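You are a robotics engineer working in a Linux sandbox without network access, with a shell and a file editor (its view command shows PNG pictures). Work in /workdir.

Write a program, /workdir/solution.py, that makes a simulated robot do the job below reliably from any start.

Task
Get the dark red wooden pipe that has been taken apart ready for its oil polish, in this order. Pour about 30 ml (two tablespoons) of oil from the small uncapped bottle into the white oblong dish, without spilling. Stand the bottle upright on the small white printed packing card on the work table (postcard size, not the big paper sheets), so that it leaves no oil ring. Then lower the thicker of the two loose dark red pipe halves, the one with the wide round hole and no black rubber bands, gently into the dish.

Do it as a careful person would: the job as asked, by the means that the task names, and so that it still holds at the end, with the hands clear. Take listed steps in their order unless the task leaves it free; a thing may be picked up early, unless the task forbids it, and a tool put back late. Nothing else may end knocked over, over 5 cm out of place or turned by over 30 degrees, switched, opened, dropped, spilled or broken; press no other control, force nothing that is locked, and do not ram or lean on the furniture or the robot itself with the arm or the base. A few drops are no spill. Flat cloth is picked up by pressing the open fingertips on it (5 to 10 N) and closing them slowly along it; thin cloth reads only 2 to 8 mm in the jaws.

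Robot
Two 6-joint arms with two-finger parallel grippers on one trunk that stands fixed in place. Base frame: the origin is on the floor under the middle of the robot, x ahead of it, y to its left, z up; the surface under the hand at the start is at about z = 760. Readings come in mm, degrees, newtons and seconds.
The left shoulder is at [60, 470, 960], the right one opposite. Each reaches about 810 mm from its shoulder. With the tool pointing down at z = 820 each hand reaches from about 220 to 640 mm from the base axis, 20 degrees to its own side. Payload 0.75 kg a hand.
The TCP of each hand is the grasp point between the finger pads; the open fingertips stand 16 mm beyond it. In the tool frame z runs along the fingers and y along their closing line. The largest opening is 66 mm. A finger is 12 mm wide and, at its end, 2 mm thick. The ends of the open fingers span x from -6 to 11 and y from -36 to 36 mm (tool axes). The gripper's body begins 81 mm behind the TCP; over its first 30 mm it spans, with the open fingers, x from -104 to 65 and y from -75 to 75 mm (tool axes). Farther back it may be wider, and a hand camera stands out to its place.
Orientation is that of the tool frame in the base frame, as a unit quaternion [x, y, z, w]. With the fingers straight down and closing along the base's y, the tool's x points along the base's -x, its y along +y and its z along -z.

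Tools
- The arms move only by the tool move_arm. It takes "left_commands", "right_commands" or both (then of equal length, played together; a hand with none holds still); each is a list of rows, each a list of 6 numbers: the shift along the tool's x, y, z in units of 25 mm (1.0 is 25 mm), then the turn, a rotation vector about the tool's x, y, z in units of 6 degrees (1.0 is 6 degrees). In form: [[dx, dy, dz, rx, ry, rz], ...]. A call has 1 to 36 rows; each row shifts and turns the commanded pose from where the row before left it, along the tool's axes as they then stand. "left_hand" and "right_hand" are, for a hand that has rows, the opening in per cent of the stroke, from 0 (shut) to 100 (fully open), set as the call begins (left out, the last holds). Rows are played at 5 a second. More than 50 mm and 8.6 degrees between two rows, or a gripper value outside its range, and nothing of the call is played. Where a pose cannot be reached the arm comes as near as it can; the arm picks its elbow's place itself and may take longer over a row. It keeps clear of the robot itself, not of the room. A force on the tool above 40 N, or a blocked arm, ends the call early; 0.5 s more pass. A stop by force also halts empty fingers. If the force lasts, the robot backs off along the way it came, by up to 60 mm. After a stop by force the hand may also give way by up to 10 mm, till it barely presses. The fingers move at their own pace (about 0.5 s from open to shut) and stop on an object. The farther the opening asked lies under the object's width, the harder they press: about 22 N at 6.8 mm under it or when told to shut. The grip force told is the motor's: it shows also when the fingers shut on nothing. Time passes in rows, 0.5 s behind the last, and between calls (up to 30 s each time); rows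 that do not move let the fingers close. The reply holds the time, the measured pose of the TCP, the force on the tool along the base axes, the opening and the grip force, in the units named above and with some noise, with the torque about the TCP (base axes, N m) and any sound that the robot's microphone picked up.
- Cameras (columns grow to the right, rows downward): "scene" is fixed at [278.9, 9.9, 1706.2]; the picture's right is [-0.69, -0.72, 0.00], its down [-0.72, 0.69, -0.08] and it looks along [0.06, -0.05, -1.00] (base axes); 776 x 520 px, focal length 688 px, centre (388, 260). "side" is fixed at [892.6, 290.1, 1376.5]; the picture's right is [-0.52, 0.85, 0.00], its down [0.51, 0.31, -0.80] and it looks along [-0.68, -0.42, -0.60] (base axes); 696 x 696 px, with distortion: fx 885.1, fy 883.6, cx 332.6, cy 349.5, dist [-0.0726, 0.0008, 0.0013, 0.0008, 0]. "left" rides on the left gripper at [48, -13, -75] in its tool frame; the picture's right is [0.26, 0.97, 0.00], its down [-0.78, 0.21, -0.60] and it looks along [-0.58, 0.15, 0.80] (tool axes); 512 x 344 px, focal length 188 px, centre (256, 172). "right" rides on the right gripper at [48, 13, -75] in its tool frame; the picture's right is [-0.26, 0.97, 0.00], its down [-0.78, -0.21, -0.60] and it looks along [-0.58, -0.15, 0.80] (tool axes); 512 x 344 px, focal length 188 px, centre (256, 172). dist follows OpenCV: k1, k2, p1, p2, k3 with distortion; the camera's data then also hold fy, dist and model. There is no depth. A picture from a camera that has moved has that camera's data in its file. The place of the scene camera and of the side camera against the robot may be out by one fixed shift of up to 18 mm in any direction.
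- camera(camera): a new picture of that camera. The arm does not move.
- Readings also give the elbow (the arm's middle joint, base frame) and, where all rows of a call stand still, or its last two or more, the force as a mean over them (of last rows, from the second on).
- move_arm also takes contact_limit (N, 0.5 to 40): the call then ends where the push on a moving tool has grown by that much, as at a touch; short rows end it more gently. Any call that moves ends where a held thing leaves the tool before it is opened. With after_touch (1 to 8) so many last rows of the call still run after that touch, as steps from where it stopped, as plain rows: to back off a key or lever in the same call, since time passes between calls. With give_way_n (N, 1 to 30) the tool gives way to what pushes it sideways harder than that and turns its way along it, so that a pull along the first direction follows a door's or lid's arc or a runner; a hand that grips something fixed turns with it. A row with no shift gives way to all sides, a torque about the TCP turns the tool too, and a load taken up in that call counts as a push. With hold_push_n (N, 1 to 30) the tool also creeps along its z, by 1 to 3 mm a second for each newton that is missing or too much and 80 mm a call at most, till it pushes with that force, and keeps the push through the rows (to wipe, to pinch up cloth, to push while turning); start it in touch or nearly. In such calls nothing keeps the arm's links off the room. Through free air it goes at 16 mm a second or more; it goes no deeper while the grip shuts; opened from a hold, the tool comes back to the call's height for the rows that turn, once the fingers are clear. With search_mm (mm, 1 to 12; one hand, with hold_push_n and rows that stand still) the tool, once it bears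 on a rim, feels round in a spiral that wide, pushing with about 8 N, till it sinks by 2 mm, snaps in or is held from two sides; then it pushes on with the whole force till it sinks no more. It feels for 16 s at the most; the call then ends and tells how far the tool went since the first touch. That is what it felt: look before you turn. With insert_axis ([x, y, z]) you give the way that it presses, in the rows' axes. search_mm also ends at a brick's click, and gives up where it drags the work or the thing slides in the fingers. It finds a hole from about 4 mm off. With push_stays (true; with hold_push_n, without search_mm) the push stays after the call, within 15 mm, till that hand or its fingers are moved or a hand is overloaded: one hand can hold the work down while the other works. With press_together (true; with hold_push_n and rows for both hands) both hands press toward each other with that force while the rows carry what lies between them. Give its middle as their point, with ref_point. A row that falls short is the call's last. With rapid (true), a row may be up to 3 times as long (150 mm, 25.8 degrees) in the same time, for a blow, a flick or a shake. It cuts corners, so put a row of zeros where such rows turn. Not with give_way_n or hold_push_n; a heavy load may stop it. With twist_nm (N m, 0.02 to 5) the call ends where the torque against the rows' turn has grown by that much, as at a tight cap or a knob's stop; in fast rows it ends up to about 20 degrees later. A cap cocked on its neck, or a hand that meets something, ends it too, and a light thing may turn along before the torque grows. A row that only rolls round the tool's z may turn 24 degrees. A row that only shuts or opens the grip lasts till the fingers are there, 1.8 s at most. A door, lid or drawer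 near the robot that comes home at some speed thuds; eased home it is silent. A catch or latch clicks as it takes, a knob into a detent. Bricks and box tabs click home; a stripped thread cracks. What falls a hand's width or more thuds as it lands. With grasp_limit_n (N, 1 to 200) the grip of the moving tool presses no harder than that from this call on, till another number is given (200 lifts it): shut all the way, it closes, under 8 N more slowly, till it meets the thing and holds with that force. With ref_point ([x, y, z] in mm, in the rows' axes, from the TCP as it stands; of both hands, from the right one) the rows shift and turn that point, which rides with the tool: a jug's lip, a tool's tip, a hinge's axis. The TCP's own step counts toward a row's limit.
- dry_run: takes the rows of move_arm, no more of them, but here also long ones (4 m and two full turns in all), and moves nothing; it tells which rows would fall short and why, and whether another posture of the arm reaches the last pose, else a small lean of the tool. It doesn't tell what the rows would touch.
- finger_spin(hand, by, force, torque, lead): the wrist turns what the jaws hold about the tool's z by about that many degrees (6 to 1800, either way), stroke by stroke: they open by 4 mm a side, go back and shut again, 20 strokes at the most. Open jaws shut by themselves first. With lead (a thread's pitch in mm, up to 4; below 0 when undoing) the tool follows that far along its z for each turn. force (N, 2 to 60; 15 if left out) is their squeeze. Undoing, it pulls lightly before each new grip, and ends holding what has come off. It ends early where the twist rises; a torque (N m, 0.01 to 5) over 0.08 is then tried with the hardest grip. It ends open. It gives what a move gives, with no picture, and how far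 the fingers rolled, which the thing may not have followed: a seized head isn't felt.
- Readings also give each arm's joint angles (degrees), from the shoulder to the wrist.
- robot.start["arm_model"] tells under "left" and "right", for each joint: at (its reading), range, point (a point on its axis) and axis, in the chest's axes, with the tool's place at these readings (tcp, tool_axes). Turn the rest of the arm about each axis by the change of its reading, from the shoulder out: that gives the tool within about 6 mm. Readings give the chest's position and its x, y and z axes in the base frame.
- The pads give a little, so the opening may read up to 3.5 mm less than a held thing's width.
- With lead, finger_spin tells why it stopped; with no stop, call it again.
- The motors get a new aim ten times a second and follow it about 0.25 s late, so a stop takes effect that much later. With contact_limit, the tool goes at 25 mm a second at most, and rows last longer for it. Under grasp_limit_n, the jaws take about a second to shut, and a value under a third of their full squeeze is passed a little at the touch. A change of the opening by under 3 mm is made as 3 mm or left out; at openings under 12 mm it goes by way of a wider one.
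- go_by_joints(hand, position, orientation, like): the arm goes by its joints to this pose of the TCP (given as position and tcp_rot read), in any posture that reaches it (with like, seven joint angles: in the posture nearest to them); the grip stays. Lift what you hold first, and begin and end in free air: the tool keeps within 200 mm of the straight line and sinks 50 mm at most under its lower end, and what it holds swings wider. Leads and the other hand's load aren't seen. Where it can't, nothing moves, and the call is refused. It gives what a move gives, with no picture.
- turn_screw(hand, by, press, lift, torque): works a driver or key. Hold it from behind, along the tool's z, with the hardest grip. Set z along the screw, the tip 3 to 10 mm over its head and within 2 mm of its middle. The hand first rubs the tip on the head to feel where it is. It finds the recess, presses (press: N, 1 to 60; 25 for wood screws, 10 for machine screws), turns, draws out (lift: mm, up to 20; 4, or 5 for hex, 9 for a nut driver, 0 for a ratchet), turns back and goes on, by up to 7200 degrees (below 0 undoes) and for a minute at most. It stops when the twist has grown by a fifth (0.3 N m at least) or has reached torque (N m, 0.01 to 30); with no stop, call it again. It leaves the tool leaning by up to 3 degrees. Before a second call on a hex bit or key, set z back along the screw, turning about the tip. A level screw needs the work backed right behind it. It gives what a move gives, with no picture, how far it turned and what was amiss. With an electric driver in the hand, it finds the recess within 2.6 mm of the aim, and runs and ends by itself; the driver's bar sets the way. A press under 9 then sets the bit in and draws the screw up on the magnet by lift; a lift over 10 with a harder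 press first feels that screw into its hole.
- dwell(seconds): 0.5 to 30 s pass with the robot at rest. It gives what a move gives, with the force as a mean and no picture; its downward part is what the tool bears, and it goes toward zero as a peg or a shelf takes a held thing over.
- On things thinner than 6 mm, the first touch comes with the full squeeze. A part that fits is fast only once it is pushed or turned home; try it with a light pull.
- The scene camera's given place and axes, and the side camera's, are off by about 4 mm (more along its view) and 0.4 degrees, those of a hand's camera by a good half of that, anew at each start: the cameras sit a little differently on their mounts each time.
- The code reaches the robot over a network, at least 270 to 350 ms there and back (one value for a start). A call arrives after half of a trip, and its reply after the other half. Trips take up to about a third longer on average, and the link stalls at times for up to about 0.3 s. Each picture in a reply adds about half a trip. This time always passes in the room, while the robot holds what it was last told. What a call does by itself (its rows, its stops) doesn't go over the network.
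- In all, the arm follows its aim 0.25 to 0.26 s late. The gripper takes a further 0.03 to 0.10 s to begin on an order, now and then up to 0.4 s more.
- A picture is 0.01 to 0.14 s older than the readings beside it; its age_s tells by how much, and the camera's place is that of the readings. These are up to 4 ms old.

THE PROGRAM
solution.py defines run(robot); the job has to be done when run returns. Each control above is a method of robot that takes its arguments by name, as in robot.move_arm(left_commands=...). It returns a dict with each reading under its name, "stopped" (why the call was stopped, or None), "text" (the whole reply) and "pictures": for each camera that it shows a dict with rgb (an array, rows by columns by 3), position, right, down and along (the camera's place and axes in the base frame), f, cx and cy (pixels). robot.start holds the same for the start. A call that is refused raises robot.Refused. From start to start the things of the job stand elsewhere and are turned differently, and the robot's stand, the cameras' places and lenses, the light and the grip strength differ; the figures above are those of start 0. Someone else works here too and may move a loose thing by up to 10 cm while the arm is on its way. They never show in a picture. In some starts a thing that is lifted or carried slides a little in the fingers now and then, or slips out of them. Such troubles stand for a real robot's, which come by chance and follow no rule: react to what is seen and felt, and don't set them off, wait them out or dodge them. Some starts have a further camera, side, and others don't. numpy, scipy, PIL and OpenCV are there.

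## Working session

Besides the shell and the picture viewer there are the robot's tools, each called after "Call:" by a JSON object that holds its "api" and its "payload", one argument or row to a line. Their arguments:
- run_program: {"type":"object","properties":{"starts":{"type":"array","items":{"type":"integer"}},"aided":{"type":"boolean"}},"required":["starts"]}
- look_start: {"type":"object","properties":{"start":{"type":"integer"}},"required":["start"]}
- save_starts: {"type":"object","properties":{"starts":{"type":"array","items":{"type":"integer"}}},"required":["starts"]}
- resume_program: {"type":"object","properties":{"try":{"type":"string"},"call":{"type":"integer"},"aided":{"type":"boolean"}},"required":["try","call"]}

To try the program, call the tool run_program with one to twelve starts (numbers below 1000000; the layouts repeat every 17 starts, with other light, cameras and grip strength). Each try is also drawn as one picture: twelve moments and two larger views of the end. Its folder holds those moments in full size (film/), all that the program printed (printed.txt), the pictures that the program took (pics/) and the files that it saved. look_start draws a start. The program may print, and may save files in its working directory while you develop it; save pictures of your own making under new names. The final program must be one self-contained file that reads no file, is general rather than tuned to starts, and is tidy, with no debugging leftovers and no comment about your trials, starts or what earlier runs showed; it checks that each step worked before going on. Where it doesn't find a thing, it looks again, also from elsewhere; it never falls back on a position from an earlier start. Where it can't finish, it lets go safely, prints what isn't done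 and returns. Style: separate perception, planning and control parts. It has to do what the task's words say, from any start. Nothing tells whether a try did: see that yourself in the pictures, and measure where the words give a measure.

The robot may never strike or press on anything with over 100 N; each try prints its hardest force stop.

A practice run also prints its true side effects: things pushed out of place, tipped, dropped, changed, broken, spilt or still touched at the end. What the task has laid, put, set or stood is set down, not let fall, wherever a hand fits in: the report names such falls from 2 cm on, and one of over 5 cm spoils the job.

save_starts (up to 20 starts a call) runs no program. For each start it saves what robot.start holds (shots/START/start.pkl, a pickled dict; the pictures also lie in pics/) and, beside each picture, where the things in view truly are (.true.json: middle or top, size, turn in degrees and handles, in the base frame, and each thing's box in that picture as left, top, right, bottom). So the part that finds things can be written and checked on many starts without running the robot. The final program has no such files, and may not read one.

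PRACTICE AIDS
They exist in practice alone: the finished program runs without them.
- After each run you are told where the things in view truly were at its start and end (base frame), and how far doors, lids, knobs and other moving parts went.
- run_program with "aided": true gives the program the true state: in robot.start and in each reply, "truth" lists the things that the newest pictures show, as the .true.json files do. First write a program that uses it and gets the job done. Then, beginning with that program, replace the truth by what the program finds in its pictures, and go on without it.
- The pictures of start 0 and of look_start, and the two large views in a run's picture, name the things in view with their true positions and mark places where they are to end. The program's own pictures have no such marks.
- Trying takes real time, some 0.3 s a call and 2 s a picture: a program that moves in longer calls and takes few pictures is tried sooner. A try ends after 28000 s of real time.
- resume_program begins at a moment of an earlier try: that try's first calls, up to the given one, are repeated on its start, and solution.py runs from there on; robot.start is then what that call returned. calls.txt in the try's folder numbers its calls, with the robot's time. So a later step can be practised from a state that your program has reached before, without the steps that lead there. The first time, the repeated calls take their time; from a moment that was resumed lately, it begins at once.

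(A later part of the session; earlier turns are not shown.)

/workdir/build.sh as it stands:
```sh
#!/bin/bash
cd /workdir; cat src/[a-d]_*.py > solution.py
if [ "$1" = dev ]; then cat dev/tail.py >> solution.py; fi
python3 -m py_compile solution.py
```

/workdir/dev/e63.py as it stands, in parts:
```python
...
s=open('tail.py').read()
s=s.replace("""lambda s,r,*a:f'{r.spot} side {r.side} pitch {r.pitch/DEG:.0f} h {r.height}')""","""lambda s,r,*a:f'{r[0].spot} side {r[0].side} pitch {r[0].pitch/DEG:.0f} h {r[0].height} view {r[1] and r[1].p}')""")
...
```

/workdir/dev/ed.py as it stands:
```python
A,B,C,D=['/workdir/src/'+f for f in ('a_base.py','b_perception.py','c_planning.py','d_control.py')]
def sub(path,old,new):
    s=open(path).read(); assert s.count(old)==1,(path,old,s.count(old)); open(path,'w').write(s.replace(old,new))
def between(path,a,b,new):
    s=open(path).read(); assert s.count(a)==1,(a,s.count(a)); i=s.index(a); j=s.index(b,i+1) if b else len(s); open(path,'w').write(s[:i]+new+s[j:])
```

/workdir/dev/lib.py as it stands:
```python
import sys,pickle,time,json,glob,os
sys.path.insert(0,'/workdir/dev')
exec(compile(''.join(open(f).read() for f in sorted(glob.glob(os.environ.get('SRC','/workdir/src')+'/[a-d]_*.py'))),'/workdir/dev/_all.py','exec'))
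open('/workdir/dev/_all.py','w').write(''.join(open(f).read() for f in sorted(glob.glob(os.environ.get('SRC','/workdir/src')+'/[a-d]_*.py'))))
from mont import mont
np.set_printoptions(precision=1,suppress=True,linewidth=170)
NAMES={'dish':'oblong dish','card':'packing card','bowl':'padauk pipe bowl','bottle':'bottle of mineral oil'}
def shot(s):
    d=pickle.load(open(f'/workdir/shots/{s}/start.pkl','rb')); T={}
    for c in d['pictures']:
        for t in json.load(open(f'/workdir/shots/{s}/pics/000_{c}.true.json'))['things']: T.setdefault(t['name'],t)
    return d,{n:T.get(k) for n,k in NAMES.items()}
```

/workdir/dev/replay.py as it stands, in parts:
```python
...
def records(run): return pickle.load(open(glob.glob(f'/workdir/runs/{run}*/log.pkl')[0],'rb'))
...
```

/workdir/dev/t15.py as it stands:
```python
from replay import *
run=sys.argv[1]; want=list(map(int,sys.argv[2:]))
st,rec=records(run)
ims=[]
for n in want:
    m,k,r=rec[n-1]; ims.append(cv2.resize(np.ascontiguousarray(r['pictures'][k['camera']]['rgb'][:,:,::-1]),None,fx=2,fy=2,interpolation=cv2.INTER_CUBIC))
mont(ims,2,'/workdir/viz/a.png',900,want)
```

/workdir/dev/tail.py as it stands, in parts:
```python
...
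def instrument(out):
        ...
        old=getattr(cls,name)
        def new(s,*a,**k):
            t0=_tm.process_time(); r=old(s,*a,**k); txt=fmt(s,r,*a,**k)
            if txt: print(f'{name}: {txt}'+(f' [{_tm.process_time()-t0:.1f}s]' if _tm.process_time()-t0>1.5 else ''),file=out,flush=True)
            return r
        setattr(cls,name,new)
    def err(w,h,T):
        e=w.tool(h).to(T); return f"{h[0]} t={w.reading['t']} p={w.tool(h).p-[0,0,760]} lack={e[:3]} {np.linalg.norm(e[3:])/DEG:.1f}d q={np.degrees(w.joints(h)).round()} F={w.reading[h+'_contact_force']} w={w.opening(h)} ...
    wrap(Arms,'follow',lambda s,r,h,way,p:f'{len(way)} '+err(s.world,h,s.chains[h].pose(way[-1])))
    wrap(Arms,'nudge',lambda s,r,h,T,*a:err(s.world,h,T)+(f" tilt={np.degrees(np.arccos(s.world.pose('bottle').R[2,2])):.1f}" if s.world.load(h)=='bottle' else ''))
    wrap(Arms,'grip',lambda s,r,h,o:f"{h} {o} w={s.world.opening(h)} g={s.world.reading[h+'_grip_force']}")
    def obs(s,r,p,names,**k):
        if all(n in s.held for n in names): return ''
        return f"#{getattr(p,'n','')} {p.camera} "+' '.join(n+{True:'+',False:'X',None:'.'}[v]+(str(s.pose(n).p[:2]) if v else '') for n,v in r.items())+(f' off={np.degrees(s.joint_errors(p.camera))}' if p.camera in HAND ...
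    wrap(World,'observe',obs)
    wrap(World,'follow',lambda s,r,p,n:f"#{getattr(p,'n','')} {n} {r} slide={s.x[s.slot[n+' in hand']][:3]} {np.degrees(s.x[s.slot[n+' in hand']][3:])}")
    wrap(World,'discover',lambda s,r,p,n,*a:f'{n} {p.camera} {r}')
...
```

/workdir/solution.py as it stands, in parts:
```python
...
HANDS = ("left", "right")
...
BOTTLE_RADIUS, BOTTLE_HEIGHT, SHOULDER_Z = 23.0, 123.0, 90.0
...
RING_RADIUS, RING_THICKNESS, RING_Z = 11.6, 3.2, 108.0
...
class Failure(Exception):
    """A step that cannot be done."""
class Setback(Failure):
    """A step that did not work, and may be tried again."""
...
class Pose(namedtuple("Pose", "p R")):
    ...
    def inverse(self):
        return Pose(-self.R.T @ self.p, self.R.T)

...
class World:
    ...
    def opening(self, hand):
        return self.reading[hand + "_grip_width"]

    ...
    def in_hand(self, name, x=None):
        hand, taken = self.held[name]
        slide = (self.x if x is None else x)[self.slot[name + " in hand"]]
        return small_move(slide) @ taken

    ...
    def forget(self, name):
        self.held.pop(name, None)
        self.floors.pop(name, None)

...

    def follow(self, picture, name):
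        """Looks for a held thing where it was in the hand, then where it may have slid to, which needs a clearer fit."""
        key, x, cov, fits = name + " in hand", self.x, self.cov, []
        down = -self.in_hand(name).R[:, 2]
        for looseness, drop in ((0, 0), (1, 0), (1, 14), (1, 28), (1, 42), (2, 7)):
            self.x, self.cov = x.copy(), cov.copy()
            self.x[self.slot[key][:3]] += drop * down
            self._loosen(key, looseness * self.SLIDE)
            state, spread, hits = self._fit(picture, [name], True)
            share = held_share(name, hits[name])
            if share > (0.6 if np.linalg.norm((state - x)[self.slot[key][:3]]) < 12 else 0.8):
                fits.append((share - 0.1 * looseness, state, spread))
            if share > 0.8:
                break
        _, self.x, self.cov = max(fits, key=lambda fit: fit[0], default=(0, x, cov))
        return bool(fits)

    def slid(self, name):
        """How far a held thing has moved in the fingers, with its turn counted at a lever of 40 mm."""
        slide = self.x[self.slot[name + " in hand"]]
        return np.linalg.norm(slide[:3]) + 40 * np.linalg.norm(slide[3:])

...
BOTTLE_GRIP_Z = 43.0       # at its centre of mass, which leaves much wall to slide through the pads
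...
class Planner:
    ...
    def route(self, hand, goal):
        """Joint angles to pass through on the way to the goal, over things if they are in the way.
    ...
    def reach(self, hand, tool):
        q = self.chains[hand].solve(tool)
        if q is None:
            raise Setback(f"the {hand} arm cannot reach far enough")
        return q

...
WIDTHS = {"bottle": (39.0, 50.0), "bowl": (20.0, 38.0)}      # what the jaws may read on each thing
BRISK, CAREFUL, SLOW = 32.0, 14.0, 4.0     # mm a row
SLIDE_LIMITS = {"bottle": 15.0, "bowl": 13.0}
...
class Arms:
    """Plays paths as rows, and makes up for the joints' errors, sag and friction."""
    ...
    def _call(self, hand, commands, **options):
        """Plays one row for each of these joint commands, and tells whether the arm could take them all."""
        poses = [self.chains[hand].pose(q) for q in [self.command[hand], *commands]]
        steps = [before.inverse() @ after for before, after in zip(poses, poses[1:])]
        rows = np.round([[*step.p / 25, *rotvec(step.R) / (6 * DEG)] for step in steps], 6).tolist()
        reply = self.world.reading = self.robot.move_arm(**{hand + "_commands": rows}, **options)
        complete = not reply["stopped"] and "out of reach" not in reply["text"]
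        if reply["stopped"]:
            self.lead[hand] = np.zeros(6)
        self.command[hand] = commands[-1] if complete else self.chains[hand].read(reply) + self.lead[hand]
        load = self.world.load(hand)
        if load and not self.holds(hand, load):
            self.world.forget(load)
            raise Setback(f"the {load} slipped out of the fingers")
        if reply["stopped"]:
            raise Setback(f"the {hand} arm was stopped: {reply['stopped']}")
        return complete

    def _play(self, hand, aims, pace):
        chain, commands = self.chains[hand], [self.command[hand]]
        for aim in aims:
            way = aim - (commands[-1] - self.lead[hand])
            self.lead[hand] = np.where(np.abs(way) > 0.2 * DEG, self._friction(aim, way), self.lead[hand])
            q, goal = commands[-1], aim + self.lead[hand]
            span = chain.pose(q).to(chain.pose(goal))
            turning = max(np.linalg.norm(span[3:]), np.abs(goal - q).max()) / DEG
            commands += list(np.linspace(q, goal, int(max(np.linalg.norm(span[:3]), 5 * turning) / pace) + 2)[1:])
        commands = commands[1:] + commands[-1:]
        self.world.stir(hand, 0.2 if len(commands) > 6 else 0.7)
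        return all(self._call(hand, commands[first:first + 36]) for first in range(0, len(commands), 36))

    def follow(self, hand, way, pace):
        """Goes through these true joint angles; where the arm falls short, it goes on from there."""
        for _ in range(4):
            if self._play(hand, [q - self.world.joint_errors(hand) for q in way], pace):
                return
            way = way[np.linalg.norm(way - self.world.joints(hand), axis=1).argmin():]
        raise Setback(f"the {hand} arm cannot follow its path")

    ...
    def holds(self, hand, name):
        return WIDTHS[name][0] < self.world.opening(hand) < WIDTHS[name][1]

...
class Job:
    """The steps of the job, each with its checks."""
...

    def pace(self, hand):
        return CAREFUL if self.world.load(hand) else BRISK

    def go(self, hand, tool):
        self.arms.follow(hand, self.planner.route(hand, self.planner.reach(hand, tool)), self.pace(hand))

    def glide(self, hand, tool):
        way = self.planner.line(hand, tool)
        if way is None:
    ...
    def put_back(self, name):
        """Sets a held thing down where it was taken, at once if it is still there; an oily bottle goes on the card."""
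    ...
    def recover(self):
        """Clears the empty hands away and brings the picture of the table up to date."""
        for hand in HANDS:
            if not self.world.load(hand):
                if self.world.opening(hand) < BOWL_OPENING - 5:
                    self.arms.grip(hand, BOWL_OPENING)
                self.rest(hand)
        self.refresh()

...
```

View /workdir/runs/037_start248/film.png

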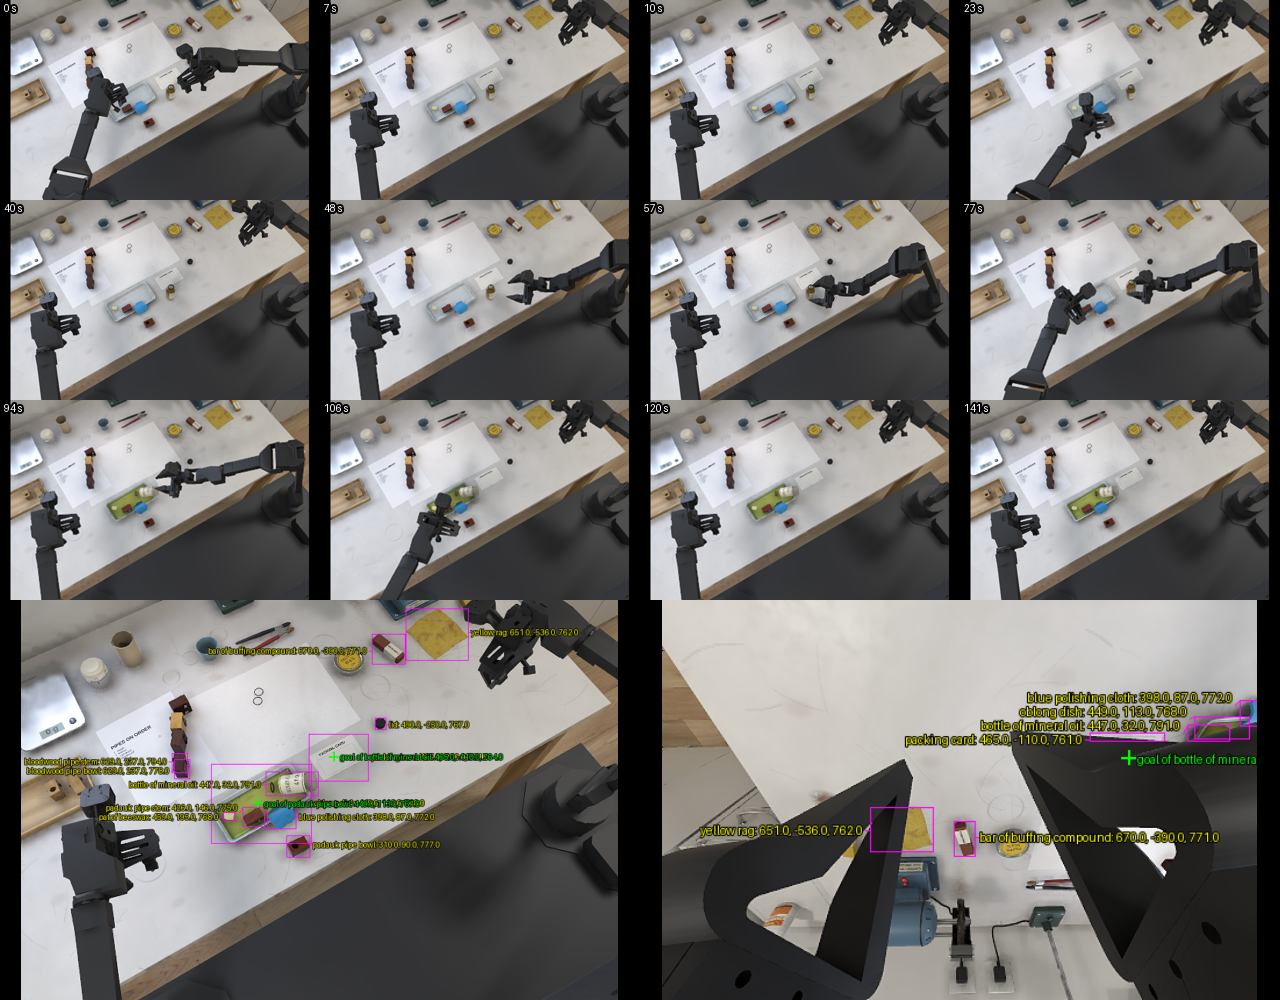

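```bash
cd /workdir/dev && python3 t15.py 037_start2 31 33 34 35; ls ../runs/037_start248/film; python3 - <<'EOF'
from replay import *
st,rec=records('037_start248')
for i in (32,34,38,39,40): print(i,rec[i-1][2]['right_contact_force'],rec[i-1][2]['right_moment'],[l for l in rec[i-1][2]['text'].split('\n')][:3])
EOF
```

```text
00_0s.png
01_7s.png
02_10s.png
03_23s.png
04_40s.png
05_48s.png
06_57s.png
07_77s.png
08_94s.png
09_106s.png
10_120s.png
11_141s.png
32 [9.2, 9.6, -13.1] [0.33, -0.24, 0.01] ['t: 66.1', 'left_position: [339.0, 394.6, 1059.1]', 'left_tcp_rot: [0.112, 0.993, -0.02, 0.013]']
34 [3.9, 5.0, -9.4] [0.14, -0.16, 0.04] ['t: 77.4', 'left_position: [379.9, 192.4, 973.1]', 'left_tcp_rot: [0.655, 0.734, -0.006, 0.179]']
38 [-13.1, -18.5, 5.0] [0.22, -0.13, 0.05] ['t: 83.8', 'left_position: [379.1, 191.9, 971.9]', 'left_tcp_rot: [0.656, 0.734, -0.007, 0.178]']
39 [-9.8, -13.4, 3.6] [0.19, -0.07, 0.03] ['t: 87.4', 'left_position: [340.7, 392.5, 1056.3]', 'left_tcp_rot: [0.117, 0.993, -0.014, 0.003]']
40 [-0.2, -1.8, 1.1] [-0.38, 0.17, 0.04] ['t: 90.3', 'left_position: [340.8, 392.8, 1058.0]', 'left_tcp_rot: [0.116, 0.993, -0.015, 0.004]']
```

View /workdir/viz/a.png

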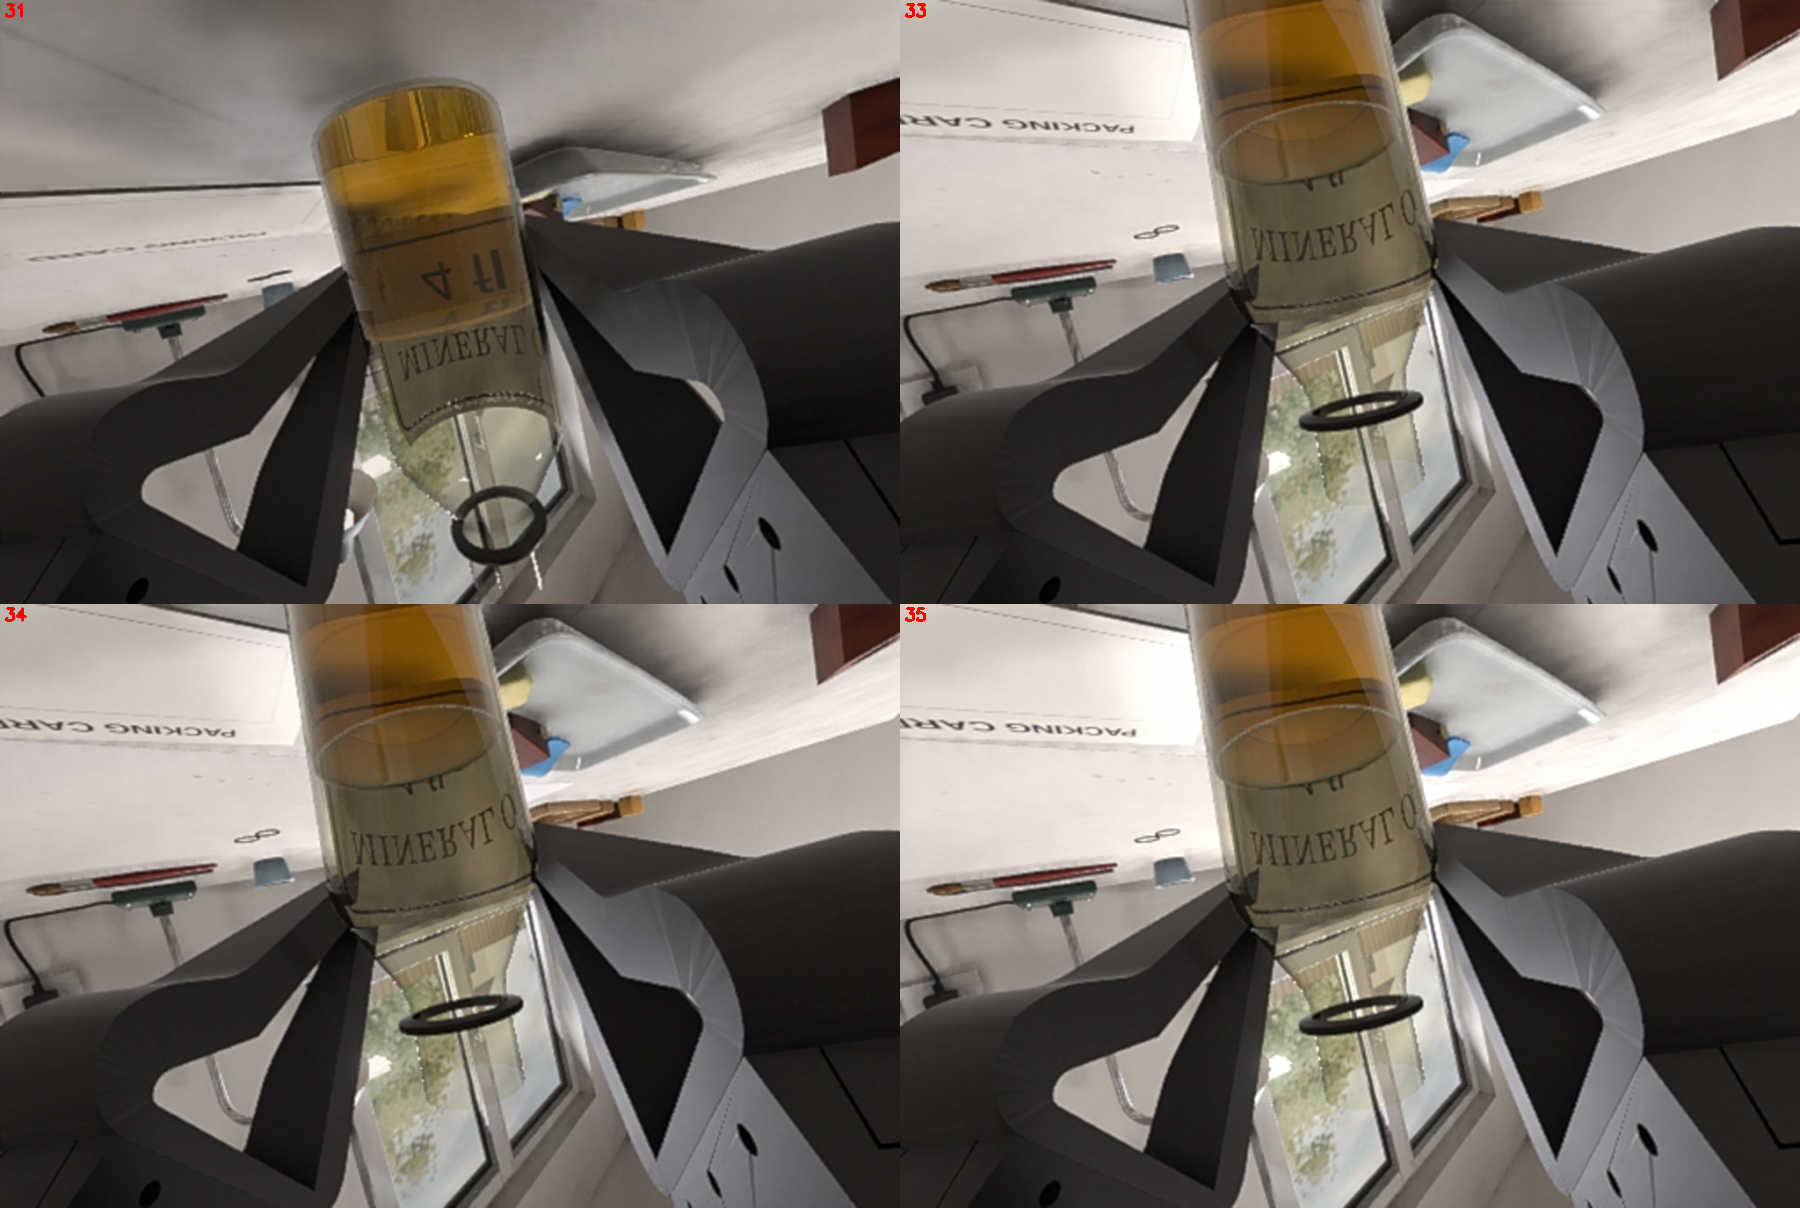

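```bash
cd /workdir/dev && cat > e92.py <<'EOF'
from ed import *
sub(D,'''BRISK, CAREFUL, SLOW''','''NECK_WIDTH = 14.0                          # the least that they read on the bottle's neck
BRISK, CAREFUL, SLOW''')
sub(D,'''        load = self.world.load(hand)
        if load and not self.holds(hand, load):
            self.world.forget(load)
            raise Setback(f"the {load} slipped out of the fingers")
        if reply["stopped"]:
            raise Setback(f"the {hand} arm was stopped: {reply['stopped']}")
        return complete

    def _play(self, hand, aims, pace):
''','''        self._feel_load(hand)
        if reply["stopped"]:
            raise Setback(f"the {hand} arm was stopped: {reply['stopped']}")
        return complete

    def _feel_load(self, hand):
        """Tells from the jaws' opening whether their load has gone, or is a bottle that they have caught by the neck."""
        load = self.world.load(hand)
        if not load or self.holds(hand, load):
            return
        if load != "bottle" or self.world.opening(hand) < NECK_WIDTH:
            self.world.forget(load)
            raise Setback(f"the {load} slipped out of the fingers")
        if self.world.slid(load) < SHOULDER_Z - BOTTLE_GRIP_Z - 10:
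            self.world.sink(load, (SHOULDER_Z + RING_Z) / 2 - BOTTLE_GRIP_Z)
            raise Setback("the bottle slid down to its neck")

    def _play(self, hand, aims, pace, rows_a_call=36):
''')
sub(D,'''        return all(self._call(hand, commands[first:first + 36]) for first in range(0, len(commands), 36))

    def follow(self, hand, way, pace):
''','''        return all(self._call(hand, commands[first:first + rows_a_call]) for first in range(0, len(commands), rows_a_call))

    def follow(self, hand, way, pace, rows_a_call=36):
''')
sub(D,'for q in way], pace):','for q in way], pace, rows_a_call):')
sub(D,'''    def pace(self, hand):
        return CAREFUL if self.world.load(hand) else BRISK

    def go(self, hand, tool):
        self.arms.follow(hand, self.planner.route(hand, self.planner.reach(hand, tool)), self.pace(hand))
''','''    def go(self, hand, tool):
        """Goes by a free way; with the bottle in short calls, so that it is not dragged far if it slides down."""
        way, load = self.planner.route(hand, self.planner.reach(hand, tool)), self.world.load(hand)
        self.arms.follow(hand, way, CAREFUL if load else BRISK, 3 if load == "bottle" else 36)
''')
sub(D,'''        """Clears the empty hands away and brings the picture of the table up to date."""
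        for hand in HANDS:
''','''        """Puts back what is badly held, clears the empty hands away and brings the picture of the table up to date."""
        for name in list(self.world.held):
            if self.world.slid(name) > SLIDE_LIMITS[name]:
                self.put_back(name)
        for hand in HANDS:
''')
sub(B,'''    def follow(self, picture, name):
        """Looks for a held thing where it was in the hand, then where it may have slid to, which needs a clearer fit."""
        key, x, cov, fits = name + " in hand", self.x, self.cov, []
        down = -self.in_hand(name).R[:, 2]
''','''    def sink(self, name, drop):
        """A held thing has slid this much farther towards its underside."""
        self.x[self.slot[name + " in hand"][:3]] -= drop * self.in_hand(name).R[:, 2]

    def follow(self, picture, name):
        """Looks for a held thing where it was in the hand, then where it may have slid to, which needs a clearer fit."""
        key, x, cov, fits = name + " in hand", self.x, self.cov, []
''')
sub(B,'''            self.x[self.slot[key][:3]] += drop * down
''','''            self.sink(name, drop)
''')
EOF
python3 e92.py && grep -n "self.pace\|\.pace(" ../src/*.py; sed -i 's/lambda s,r,h,way,p:f/lambda s,r,h,way,*p:f/' tail.py; cat > carry.py <<'EOF'


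# ---- dev: the jaws ease for a moment on the way to the dish, and the next call is played all the same
_eased=[]
_call0=Arms._call
def _call(s,hand,commands,**o):
    if s.world.load(hand)=='bottle' and len(commands)==3 and not o and getattr(s,'carrying',False) and not _eased:
        s.count=getattr(s,'count',0)+1
        if s.count==1+int(s.robot.start['pictures']['scene']['rgb'].astype(np.int64).sum())%4:
            _eased.append(1); print('EASE',s.count)
            s.robot.move_arm(**{hand+'_commands':[[0.]*6]*2,hand+'_hand':100*47/66}); o={hand+'_hand':0}
    return _call0(s,hand,commands,**o)
Arms._call=_call
_gauge=Job.gauge
def gauge(s,c):
    s.arms.carrying=True; return _gauge(s,c)
Job.gauge=gauge
def dose(s,*a): raise Failure('test over')
Job.dose=dose
EOF
cd .. && ./build.sh dev && cat dev/carry.py >> solution.py
```

```text
(no output)
```

```bash
cd /workdir/dev && cat > e93.py <<'EOF'
from ed import *
sub(D,'''        if self.world.slid(load) < SHOULDER_Z - BOTTLE_GRIP_Z - 10:
            self.world.sink(load, (SHOULDER_Z + RING_Z) / 2 - BOTTLE_GRIP_Z)
''','''        grip_z = self.world.in_hand(load).inverse().p[2]
        if grip_z < SHOULDER_Z - 10:
            self.world.sink(load, (SHOULDER_Z + RING_Z) / 2 - grip_z)
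''')
EOF
python3 e93.py; cd .. && ./build.sh dev && cat dev/carry.py >> solution.py
```

```text
(no output)
```

Call:
{"api": "run_program", "payload": {
  "starts": [389,390,392,393,395,396,397,398],
  "aided": true
}}

```text
start 389: the program ran to its end; ended at 142 s after 70 calls; force stops 0; side effects: oil bottle tipped; spilled 23 ml or g; something was spilt; picture: runs/038_start389/film.png
truly, at the start (base frame, mm): bottle of mineral oil middle [328.0, -99.0, 821.0], turned 62.0 degrees; oblong dish middle [426.0, 106.0, 768.0], turned -87.0 degrees; packing card middle [439.0, -102.0, 761.0], turned 100.0 degrees; padauk pipe bowl middle [302.0, 130.0, 777.0], turned 68.0 degrees; pat of beeswax middle [417.0, 24.0, 768.0], turned -125.0 degrees; padauk pipe stem middle [449.0, 73.0, 775.0], turned 86.0 degrees; lid middle [490.0, -250.0, 767.0], turned -90.0 degrees; blue polishing cloth middle [477.0, 131.0, 772.0], its own corners [[447.0, 150.0, 767.0], [458.0, 103.0, 770.0], [503.0, 113.0, 764.0], [497.0, 160.0, 767.0]], 94% lying open; paper towel middle [665.0, 35.0, 760.0], its own corners [[525.0, 285.0, 761.0], [525.0, -215.0, 762.0], [805.0, -215.0, 763.0], [805.0, 285.0, 760.0]], 100% lying open; rubber ring middle [709.0, -14.0, 762.0]
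truly, at the end (base frame, mm): bottle of mineral oil middle [365.0, -89.0, 783.0], turned 168.0 degrees; oblong dish middle [426.0, 106.0, 768.0], turned -87.0 degrees; packing card middle [439.0, -102.0, 761.0], turned 100.0 degrees; padauk pipe bowl middle [302.0, 130.0, 777.0], turned 68.0 degrees; lid middle [490.0, -250.0, 767.0], turned -90.0 degrees; blue polishing cloth middle [477.0, 131.0, 772.0], its own corners [[447.0, 150.0, 767.0], [458.0, 103.0, 770.0], [503.0, 113.0, 764.0], [497.0, 160.0, 767.0]], 94% lying open; bloodwood pipe stem middle [629.0, 237.0, 794.0], turned -27.0 degrees; bloodwood pipe bowl middle [629.0, 237.0, 778.0], turned -27.0 degrees; bar of buffing compound middle [670.0, -390.0, 771.0], turned -76.0 degrees; padauk pipe stem middle [449.0, 73.0, 775.0], turned 86.0 degrees
EASE 4
Trying again, as the bottle slipped out of the fingers.
Stopped, as the bottle is nowhere to be seen standing on the table. Not done: pour the oil; stand the bottle on the card; lower the pipe bowl into the dish.

start 390: the program ran to its end; ended at 121 s after 59 calls; force stops 0; side effects: oil bottle tipped; spilled 26 ml or g; something was spilt; picture: runs/038_start390/film.png
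truly, at the start (base frame, mm): bottle of mineral oil middle [338.0, -104.0, 821.0], turned 23.0 degrees; oblong dish middle [435.0, 110.0, 768.0], turned -90.0 degrees; packing card middle [457.0, -107.0, 761.0], turned -57.0 degrees; padauk pipe bowl middle [302.0, 181.0, 777.0], turned -102.0 degrees; blue polishing cloth middle [487.0, 132.0, 772.0], its own corners [[458.0, 153.0, 767.0], [467.0, 105.0, 770.0], [513.0, 113.0, 764.0], [508.0, 161.0, 767.0]], 94% lying open; padauk pipe stem middle [457.0, 75.0, 775.0], turned 84.0 degrees; pat of beeswax middle [422.0, 28.0, 768.0], turned -127.0 degrees; bloodwood pipe stem middle [629.0, 237.0, 794.0], turned -27.0 degrees; bloodwood pipe bowl middle [629.0, 237.0, 778.0], turned -27.0 degrees; walnut pipe stem middle [691.0, 213.0, 795.0], turned -35.0 degrees; lid middle [490.0, -250.0, 767.0], turned -90.0 degrees; walnut pipe bowl middle [691.0, 213.0, 779.0], turned -35.0 degrees; paper towel middle [665.0, 35.0, 760.0], its own corners [[525.0, 285.0, 761.0], [525.0, -215.0, 762.0], [805.0, -215.0, 763.0], [805.0, 285.0, 760.0]], 100% lying open; order list middle [706.0, 268.0, 761.0], its own corners [[560.0, 367.0, 760.0], [574.0, 152.0, 761.0], [852.0, 169.0, 760.0], [838.0, 385.0, 760.0]], 100% lying open; maple pipe stem middle [736.0, 194.0, 794.0], turned -28.0 degrees; rubber ring middle [736.0, 177.0, 785.0]
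truly, at the end (base frame, mm): bottle of mineral oil middle [327.0, -168.0, 783.0], turned -17.0 degrees; oblong dish middle [435.0, 110.0, 768.0], turned -90.0 degrees; packing card middle [457.0, -107.0, 761.0], turned -57.0 degrees; padauk pipe bowl middle [302.0, 181.0, 777.0], turned -102.0 degrees; lid middle [490.0, -250.0, 767.0], turned -90.0 degrees; blue polishing cloth middle [487.0, 132.0, 772.0], its own corners [[458.0, 153.0, 767.0], [467.0, 105.0, 770.0], [513.0, 113.0, 764.0], [508.0, 161.0, 767.0]], 94% lying open; bloodwood pipe stem middle [629.0, 237.0, 794.0], turned -27.0 degrees; bar of buffing compound middle [670.0, -390.0, 771.0], turned -76.0 degrees; bloodwood pipe bowl middle [629.0, 237.0, 778.0], turned -27.0 degrees; yellow rag middle [651.0, -536.0, 762.0], its own corners [[581.0, -483.0, 762.0], [596.0, -604.0, 761.0], [717.0, -585.0, 765.0], [698.0, -467.0, 763.0]], 95% lying open; padauk pipe stem middle [457.0, 75.0, 775.0], turned 84.0 degrees
Trying again, as the bottle slipped out of the fingers.
Stopped, as the bottle is nowhere to be seen standing on the table. Not done: pour the oil; stand the bottle on the card; lower the pipe bowl into the dish.

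start 392: the program ran to its end; ended at 244 s after 121 calls; force stops 0; side effects: oil bottle tipped; spilled 37 ml or g; oil bottle was dropped, not set down; something was spilt; picture: runs/038_start392/film.png
truly, at the start (base frame, mm): bottle of mineral oil middle [348.0, -78.0, 821.0], turned -72.0 degrees; oblong dish middle [402.0, 112.0, 768.0], turned -90.0 degrees; packing card middle [455.0, -76.0, 761.0], turned 2.0 degrees; padauk pipe bowl middle [310.0, 90.0, 777.0], turned -90.0 degrees; pat of beeswax middle [389.0, 30.0, 768.0], turned -128.0 degrees; blue polishing cloth middle [454.0, 134.0, 772.0], its own corners [[425.0, 155.0, 767.0], [434.0, 107.0, 770.0], [480.0, 115.0, 764.0], [475.0, 163.0, 767.0]], 93% lying open; padauk pipe stem middle [424.0, 77.0, 775.0], turned 83.0 degrees; lid middle [490.0, -250.0, 767.0], turned -90.0 degrees; bloodwood pipe stem middle [629.0, 237.0, 794.0], turned -27.0 degrees; bloodwood pipe bowl middle [629.0, 237.0, 778.0], turned -27.0 degrees; walnut pipe stem middle [691.0, 213.0, 795.0], turned -35.0 degrees; walnut pipe bowl middle [691.0, 213.0, 779.0], turned -35.0 degrees; paper towel middle [665.0, 35.0, 760.0], its own corners [[525.0, 285.0, 761.0], [525.0, -215.0, 762.0], [805.0, -215.0, 763.0], [805.0, 285.0, 760.0]], 100% lying open; order list middle [706.0, 268.0, 761.0], its own corners [[560.0, 367.0, 760.0], [574.0, 152.0, 761.0], [852.0, 170.0, 760.0], [838.0, 385.0, 760.0]], 100% lying open; maple pipe stem middle [736.0, 195.0, 794.0], turned -28.0 degrees; lid middle [685.0, -275.0, 780.0], turned -78.0 degrees
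truly, at the end (base frame, mm): bottle of mineral oil middle [358.0, -81.0, 783.0], turned -21.0 degrees; oblong dish middle [402.0, 112.0, 768.0], turned -90.0 degrees; packing card middle [455.0, -76.0, 761.0], turned 2.0 degrees; padauk pipe bowl middle [310.0, 90.0, 777.0], turned -90.0 degrees; lid middle [490.0, -250.0, 767.0], turned -90.0 degrees; blue polishing cloth middle [454.0, 134.0, 772.0], its own corners [[425.0, 155.0, 767.0], [434.0, 107.0, 770.0], [480.0, 115.0, 764.0], [475.0, 163.0, 767.0]], 93% lying open; bloodwood pipe stem middle [629.0, 237.0, 794.0], turned -27.0 degrees; padauk pipe stem middle [424.0, 77.0, 775.0], turned 83.0 degrees; bloodwood pipe bowl middle [629.0, 237.0, 778.0], turned -27.0 degrees; bar of buffing compound middle [670.0, -390.0, 771.0], turned -76.0 degrees
truly, parts that move: wheels of the buffer turns from 0 (shut) to 360 (open) degrees: 0 at the start, 0 to 0 on the way, 0 at the end; left eye shield of the buffer turns from 0 (shut) to 95 (open) degrees: -0 at the start, -0 to -0 on the way, -0 at the end
EASE 3
Trying again, as the bottle slipped out of the fingers.
Trying again, as the bottle is not seen where it was.
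Trying again, as the bottle is not seen where it was.
Stopped, as the bottle is nowhere to be seen standing on the table. Not done: pour the oil; stand the bottle on the card; lower the pipe bowl into the dish.

start 393: the program ran to its end; ended at 364 s after 188 calls; force stops 0; side effects: none; picture: runs/038_start393/film.png
truly, at the start (base frame, mm): bottle of mineral oil middle [396.0, -61.0, 821.0], turned 159.0 degrees; oblong dish middle [435.0, 110.0, 768.0], turned -90.0 degrees; packing card middle [479.0, -111.0, 761.0], turned -84.0 degrees; padauk pipe bowl middle [303.0, 154.0, 777.0], turned 161.0 degrees; blue polishing cloth middle [487.0, 132.0, 772.0], its own corners [[458.0, 153.0, 767.0], [467.0, 105.0, 770.0], [513.0, 113.0, 764.0], [508.0, 161.0, 767.0]], 94% lying open; padauk pipe stem middle [457.0, 76.0, 775.0], turned 84.0 degrees; pat of beeswax middle [422.0, 28.0, 768.0], turned -127.0 degrees; lid middle [490.0, -250.0, 767.0], turned -90.0 degrees; bloodwood pipe stem middle [629.0, 237.0, 794.0], turned -27.0 degrees; rubber ring middle [630.0, 220.0, 785.0]; bloodwood pipe bowl middle [629.0, 237.0, 778.0], turned -27.0 degrees; walnut pipe stem middle [691.0, 213.0, 795.0], turned -35.0 degrees; rubber ring middle [690.0, 197.0, 785.0]; walnut pipe bowl middle [691.0, 213.0, 779.0], turned -35.0 degrees; order list middle [706.0, 268.0, 761.0], its own corners [[560.0, 367.0, 760.0], [574.0, 152.0, 761.0], [852.0, 170.0, 760.0], [838.0, 385.0, 760.0]], 100% lying open
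truly, at the end (base frame, mm): bottle of mineral oil middle [398.0, -66.0, 821.0], turned 163.0 degrees; oblong dish middle [435.0, 110.0, 768.0], turned -90.0 degrees; packing card middle [479.0, -111.0, 761.0], turned -84.0 degrees; padauk pipe bowl middle [303.0, 154.0, 777.0], turned 161.0 degrees; lid middle [490.0, -250.0, 767.0], turned -90.0 degrees; blue polishing cloth middle [487.0, 169.0, 772.0], its own corners [[459.0, 192.0, 767.0], [466.0, 143.0, 768.0], [511.0, 148.0, 764.0], [509.0, 197.0, 767.0]], 94% lying open; padauk pipe stem middle [470.0, 116.0, 780.0], turned 91.0 degrees; bloodwood pipe stem middle [629.0, 237.0, 794.0], turned -27.0 degrees; bloodwood pipe bowl middle [629.0, 237.0, 778.0], turned -27.0 degrees; rubber ring middle [630.0, 220.0, 785.0]; bar of buffing compound middle [670.0, -390.0, 771.0], turned -76.0 degrees
EASE 4
Trying again, as the bottle slid in the fingers.
Trying again, as the bottle slid in the fingers.
Trying again, as the bottle slid in the fingers.
Stopped, as test over. Not done: pour the oil; stand the bottle on the card; lower the pipe bowl into the dish.

start 395: the program ran to its end; ended at 147 s after 71 calls; force stops 0; side effects: oil bottle tipped; spilled 36 ml or g; oil bottle was dropped, not set down; something was spilt; picture: runs/038_start395/film.png
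truly, at the start (base frame, mm): bottle of mineral oil middle [295.0, -150.0, 821.0], turned -90.0 degrees; oblong dish middle [385.0, 60.0, 768.0], turned -90.0 degrees; packing card middle [415.0, -160.0, 761.0], turned -90.0 degrees; padauk pipe bowl middle [260.0, 40.0, 777.0], turned -90.0 degrees; blue polishing cloth middle [437.0, 82.0, 772.0], its own corners [[408.0, 103.0, 767.0], [417.0, 55.0, 770.0], [463.0, 63.0, 764.0], [458.0, 111.0, 767.0]], 94% lying open; padauk pipe stem middle [407.0, 26.0, 775.0], turned 84.0 degrees; pat of beeswax middle [372.0, -22.0, 768.0], turned -127.0 degrees; bloodwood pipe stem middle [579.0, 187.0, 794.0], turned -27.0 degrees; bloodwood pipe bowl middle [579.0, 187.0, 778.0], turned -27.0 degrees; walnut pipe stem middle [641.0, 163.0, 795.0], turned -35.0 degrees; walnut pipe bowl middle [641.0, 163.0, 779.0], turned -35.0 degrees; paper towel middle [615.0, -15.0, 760.0], its own corners [[475.0, 235.0, 761.0], [475.0, -265.0, 762.0], [755.0, -265.0, 763.0], [755.0, 235.0, 760.0]], 100% lying open; lid middle [440.0, -300.0, 767.0], turned -90.0 degrees; maple pipe stem middle [686.0, 145.0, 794.0], turned -28.0 degrees; order list middle [656.0, 218.0, 761.0], its own corners [[510.0, 317.0, 760.0], [524.0, 102.0, 761.0], [802.0, 120.0, 760.0], [788.0, 335.0, 760.0]], 100% lying open; maple pipe bowl middle [686.0, 145.0, 778.0], turned -28.0 degrees
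truly, at the end (base frame, mm): bottle of mineral oil middle [396.0, -141.0, 784.0], turned 7.0 degrees; oblong dish middle [385.0, 60.0, 768.0], turned -90.0 degrees; packing card middle [415.0, -160.0, 761.0], turned -90.0 degrees; padauk pipe bowl middle [260.0, 40.0, 777.0], turned -90.0 degrees; lid middle [440.0, -300.0, 767.0], turned -90.0 degrees; bar of buffing compound middle [620.0, -440.0, 771.0], turned -76.0 degrees; lid middle [635.0, -325.0, 780.0], turned -78.0 degrees; bloodwood pipe stem middle [579.0, 187.0, 794.0], turned -27.0 degrees; tin of paste wax middle [635.0, -325.0, 770.0], turned -78.0 degrees; bloodwood pipe bowl middle [579.0, 187.0, 778.0], turned -27.0 degrees; left eye shield of the buffer middle [752.0, -450.0, 954.0], turned to -0.0 degrees (shut 0.0, open 95.0); rubber ring middle [580.0, 170.0, 785.0]; oak pipe stem middle [665.0, 425.0, 776.0], turned 7.0 degrees; blue polishing cloth middle [437.0, 82.0, 772.0], its own corners [[408.0, 103.0, 767.0], [417.0, 55.0, 770.0], [463.0, 63.0, 764.0], [458.0, 111.0, 767.0]], 94% lying open; yellow rag middle [601.0, -586.0, 762.0], its own corners [[531.0, -532.0, 762.0], [546.0, -654.0, 761.0], [667.0, -635.0, 765.0], [649.0, -517.0, 763.0]], 95% lying open; oak pipe bowl middle [677.0, 475.0, 782.0], turned 3.0 degrees
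truly, parts that move: left eye shield of the buffer turns from 0 (shut) to 95 (open) degrees: -0 at the start, -0 to -0 on the way, -0 at the end
EASE 4
Trying again, as the bottle slipped out of the fingers.
Stopped, as the bottle is nowhere to be seen standing on the table. Not done: pour the oil; stand the bottle on the card; lower the pipe bowl into the dish.

start 396: the program ran to its end; ended at 148 s after 71 calls; force stops 0; side effects: oil bottle tipped; spilled 40 ml or g; oil bottle was dropped, not set down; something was spilt; picture: runs/038_start396/film.png
truly, at the start (base frame, mm): bottle of mineral oil middle [345.0, -150.0, 821.0], turned -90.0 degrees; oblong dish middle [435.0, 60.0, 768.0], turned -90.0 degrees; packing card middle [465.0, -160.0, 761.0], turned -90.0 degrees; padauk pipe bowl middle [310.0, 40.0, 777.0], turned -90.0 degrees; pat of beeswax middle [422.0, -22.0, 768.0], turned -127.0 degrees; padauk pipe stem middle [457.0, 25.0, 775.0], turned 84.0 degrees; lid middle [490.0, -300.0, 767.0], turned -90.0 degrees; blue polishing cloth middle [487.0, 82.0, 772.0], its own corners [[458.0, 103.0, 767.0], [467.0, 55.0, 770.0], [513.0, 63.0, 764.0], [508.0, 111.0, 767.0]], 94% lying open
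truly, at the end (base frame, mm): bottle of mineral oil middle [384.0, -130.0, 783.0], turned -28.0 degrees; oblong dish middle [435.0, 60.0, 768.0], turned -90.0 degrees; packing card middle [465.0, -160.0, 761.0], turned -90.0 degrees; padauk pipe bowl middle [310.0, 40.0, 777.0], turned -90.0 degrees; lid middle [490.0, -300.0, 767.0], turned -90.0 degrees; bar of buffing compound middle [670.0, -440.0, 771.0], turned -76.0 degrees; bloodwood pipe stem middle [629.0, 187.0, 794.0], turned -27.0 degrees; lid middle [685.0, -325.0, 780.0], turned -78.0 degrees; blue polishing cloth middle [487.0, 82.0, 772.0], its own corners [[458.0, 103.0, 767.0], [467.0, 55.0, 770.0], [513.0, 63.0, 764.0], [508.0, 111.0, 767.0]], 94% lying open
EASE 4
Trying again, as the bottle slipped out of the fingers.
Stopped, as the bottle is nowhere to be seen standing on the table. Not done: pour the oil; stand the bottle on the card; lower the pipe bowl into the dish.

start 397: the program ran to its end; ended at 266 s after 134 calls; force stops 0; side effects: none; picture: runs/038_start397/film.png
truly, at the start (base frame, mm): bottle of mineral oil middle [295.0, -150.0, 821.0], turned -90.0 degrees; oblong dish middle [385.0, 60.0, 768.0], turned -90.0 degrees; packing card middle [415.0, -160.0, 761.0], turned -90.0 degrees; padauk pipe bowl middle [260.0, 40.0, 777.0], turned -90.0 degrees; blue polishing cloth middle [437.0, 82.0, 772.0], its own corners [[408.0, 103.0, 767.0], [417.0, 55.0, 770.0], [463.0, 63.0, 764.0], [458.0, 111.0, 767.0]], 94% lying open; padauk pipe stem middle [407.0, 26.0, 775.0], turned 84.0 degrees; pat of beeswax middle [372.0, -22.0, 768.0], turned -127.0 degrees; bloodwood pipe stem middle [579.0, 187.0, 794.0], turned -27.0 degrees; bloodwood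 pipe bowl middle [579.0, 187.0, 778.0], turned -27.0 degrees; walnut pipe stem middle [641.0, 163.0, 795.0], turned -35.0 degrees; lid middle [440.0, -300.0, 767.0], turned -90.0 degrees; walnut pipe bowl middle [641.0, 163.0, 779.0], turned -35.0 degrees; paper towel middle [615.0, -15.0, 760.0], its own corners [[475.0, 235.0, 761.0], [475.0, -265.0, 762.0], [755.0, -265.0, 763.0], [755.0, 235.0, 760.0]], 100% lying open; maple pipe stem middle [686.0, 145.0, 794.0], turned -28.0 degrees; order list middle [656.0, 218.0, 761.0], its own corners [[510.0, 317.0, 760.0], [524.0, 102.0, 761.0], [802.0, 120.0, 760.0], [788.0, 335.0, 760.0]], 100% lying open; maple pipe bowl middle [686.0, 145.0, 778.0], turned -28.0 degrees
truly, at the end (base frame, mm): bottle of mineral oil middle [296.0, -200.0, 821.0], turned -93.0 degrees; oblong dish middle [385.0, 60.0, 768.0], turned -90.0 degrees; packing card middle [431.0, -173.0, 761.0], turned -95.0 degrees; padauk pipe bowl middle [260.0, 40.0, 777.0], turned -90.0 degrees; lid middle [440.0, -300.0, 767.0], turned -90.0 degrees; bar of buffing compound middle [620.0, -440.0, 771.0], turned -76.0 degrees; lid middle [635.0, -325.0, 780.0], turned -78.0 degrees; bloodwood pipe stem middle [579.0, 187.0, 794.0], turned -27.0 degrees; tin of paste wax middle [635.0, -325.0, 770.0], turned -78.0 degrees; bloodwood pipe bowl middle [579.0, 187.0, 778.0], turned -27.0 degrees; left eye shield of the buffer middle [752.0, -450.0, 954.0], turned to -0.0 degrees (shut 0.0, open 95.0); oak pipe stem middle [665.0, 425.0, 776.0], turned 7.0 degrees; yellow rag middle [601.0, -586.0, 762.0], its own corners [[531.0, -532.0, 762.0], [546.0, -654.0, 761.0], [667.0, -635.0, 765.0], [649.0, -517.0, 763.0]], 95% lying open; blue polishing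 cloth middle [437.0, 82.0, 772.0], its own corners [[408.0, 103.0, 767.0], [417.0, 55.0, 770.0], [463.0, 63.0, 764.0], [458.0, 111.0, 767.0]], 94% lying open; oak pipe bowl middle [677.0, 475.0, 782.0], turned 3.0 degrees
truly, parts that move: left eye shield of the buffer turns from 0 (shut) to 95 (open) degrees: -0 at the start, -0 to -0 on the way, -0 at the end; wheels of the buffer turns from 0 (shut) to 360 (open) degrees: 0 at the start, 0 to 0 on the way, 0 at the end
EASE 3
Trying again, as the bottle slid down to its neck.
Stopped, as test over. Not done: pour the oil; stand the bottle on the card; lower the pipe bowl into the dish.

start 398: the program ran to its end; ended at 239 s after 120 calls; force stops 0; side effects: none; picture: runs/038_start398/film.png
truly, at the start (base frame, mm): bottle of mineral oil middle [384.0, -52.0, 821.0], turned 130.0 degrees; oblong dish middle [485.0, 60.0, 768.0], turned -90.0 degrees; packing card middle [482.0, -154.0, 761.0], turned -17.0 degrees; padauk pipe bowl middle [358.0, 128.0, 777.0], turned 108.0 degrees; blue polishing cloth middle [537.0, 82.0, 772.0], its own corners [[508.0, 103.0, 767.0], [517.0, 55.0, 770.0], [563.0, 63.0, 764.0], [558.0, 111.0, 767.0]], 94% lying open; padauk pipe stem middle [507.0, 26.0, 775.0], turned 84.0 degrees; pat of beeswax middle [472.0, -22.0, 768.0], turned -127.0 degrees; bloodwood pipe stem middle [679.0, 187.0, 794.0], turned -27.0 degrees; rubber ring middle [680.0, 170.0, 785.0]; bloodwood pipe bowl middle [679.0, 187.0, 778.0], turned -27.0 degrees
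truly, at the end (base frame, mm): bottle of mineral oil middle [384.0, -52.0, 821.0], turned 135.0 degrees; oblong dish middle [485.0, 60.0, 768.0], turned -90.0 degrees; packing card middle [482.0, -154.0, 761.0], turned -17.0 degrees; padauk pipe bowl middle [358.0, 128.0, 777.0], turned 108.0 degrees; lid middle [540.0, -300.0, 767.0], turned -90.0 degrees
EASE 2
Trying again, as the bottle slid down to its neck.
Stopped, as test over. Not done: pour the oil; stand the bottle on the card; lower the pipe bowl into the dish.
```

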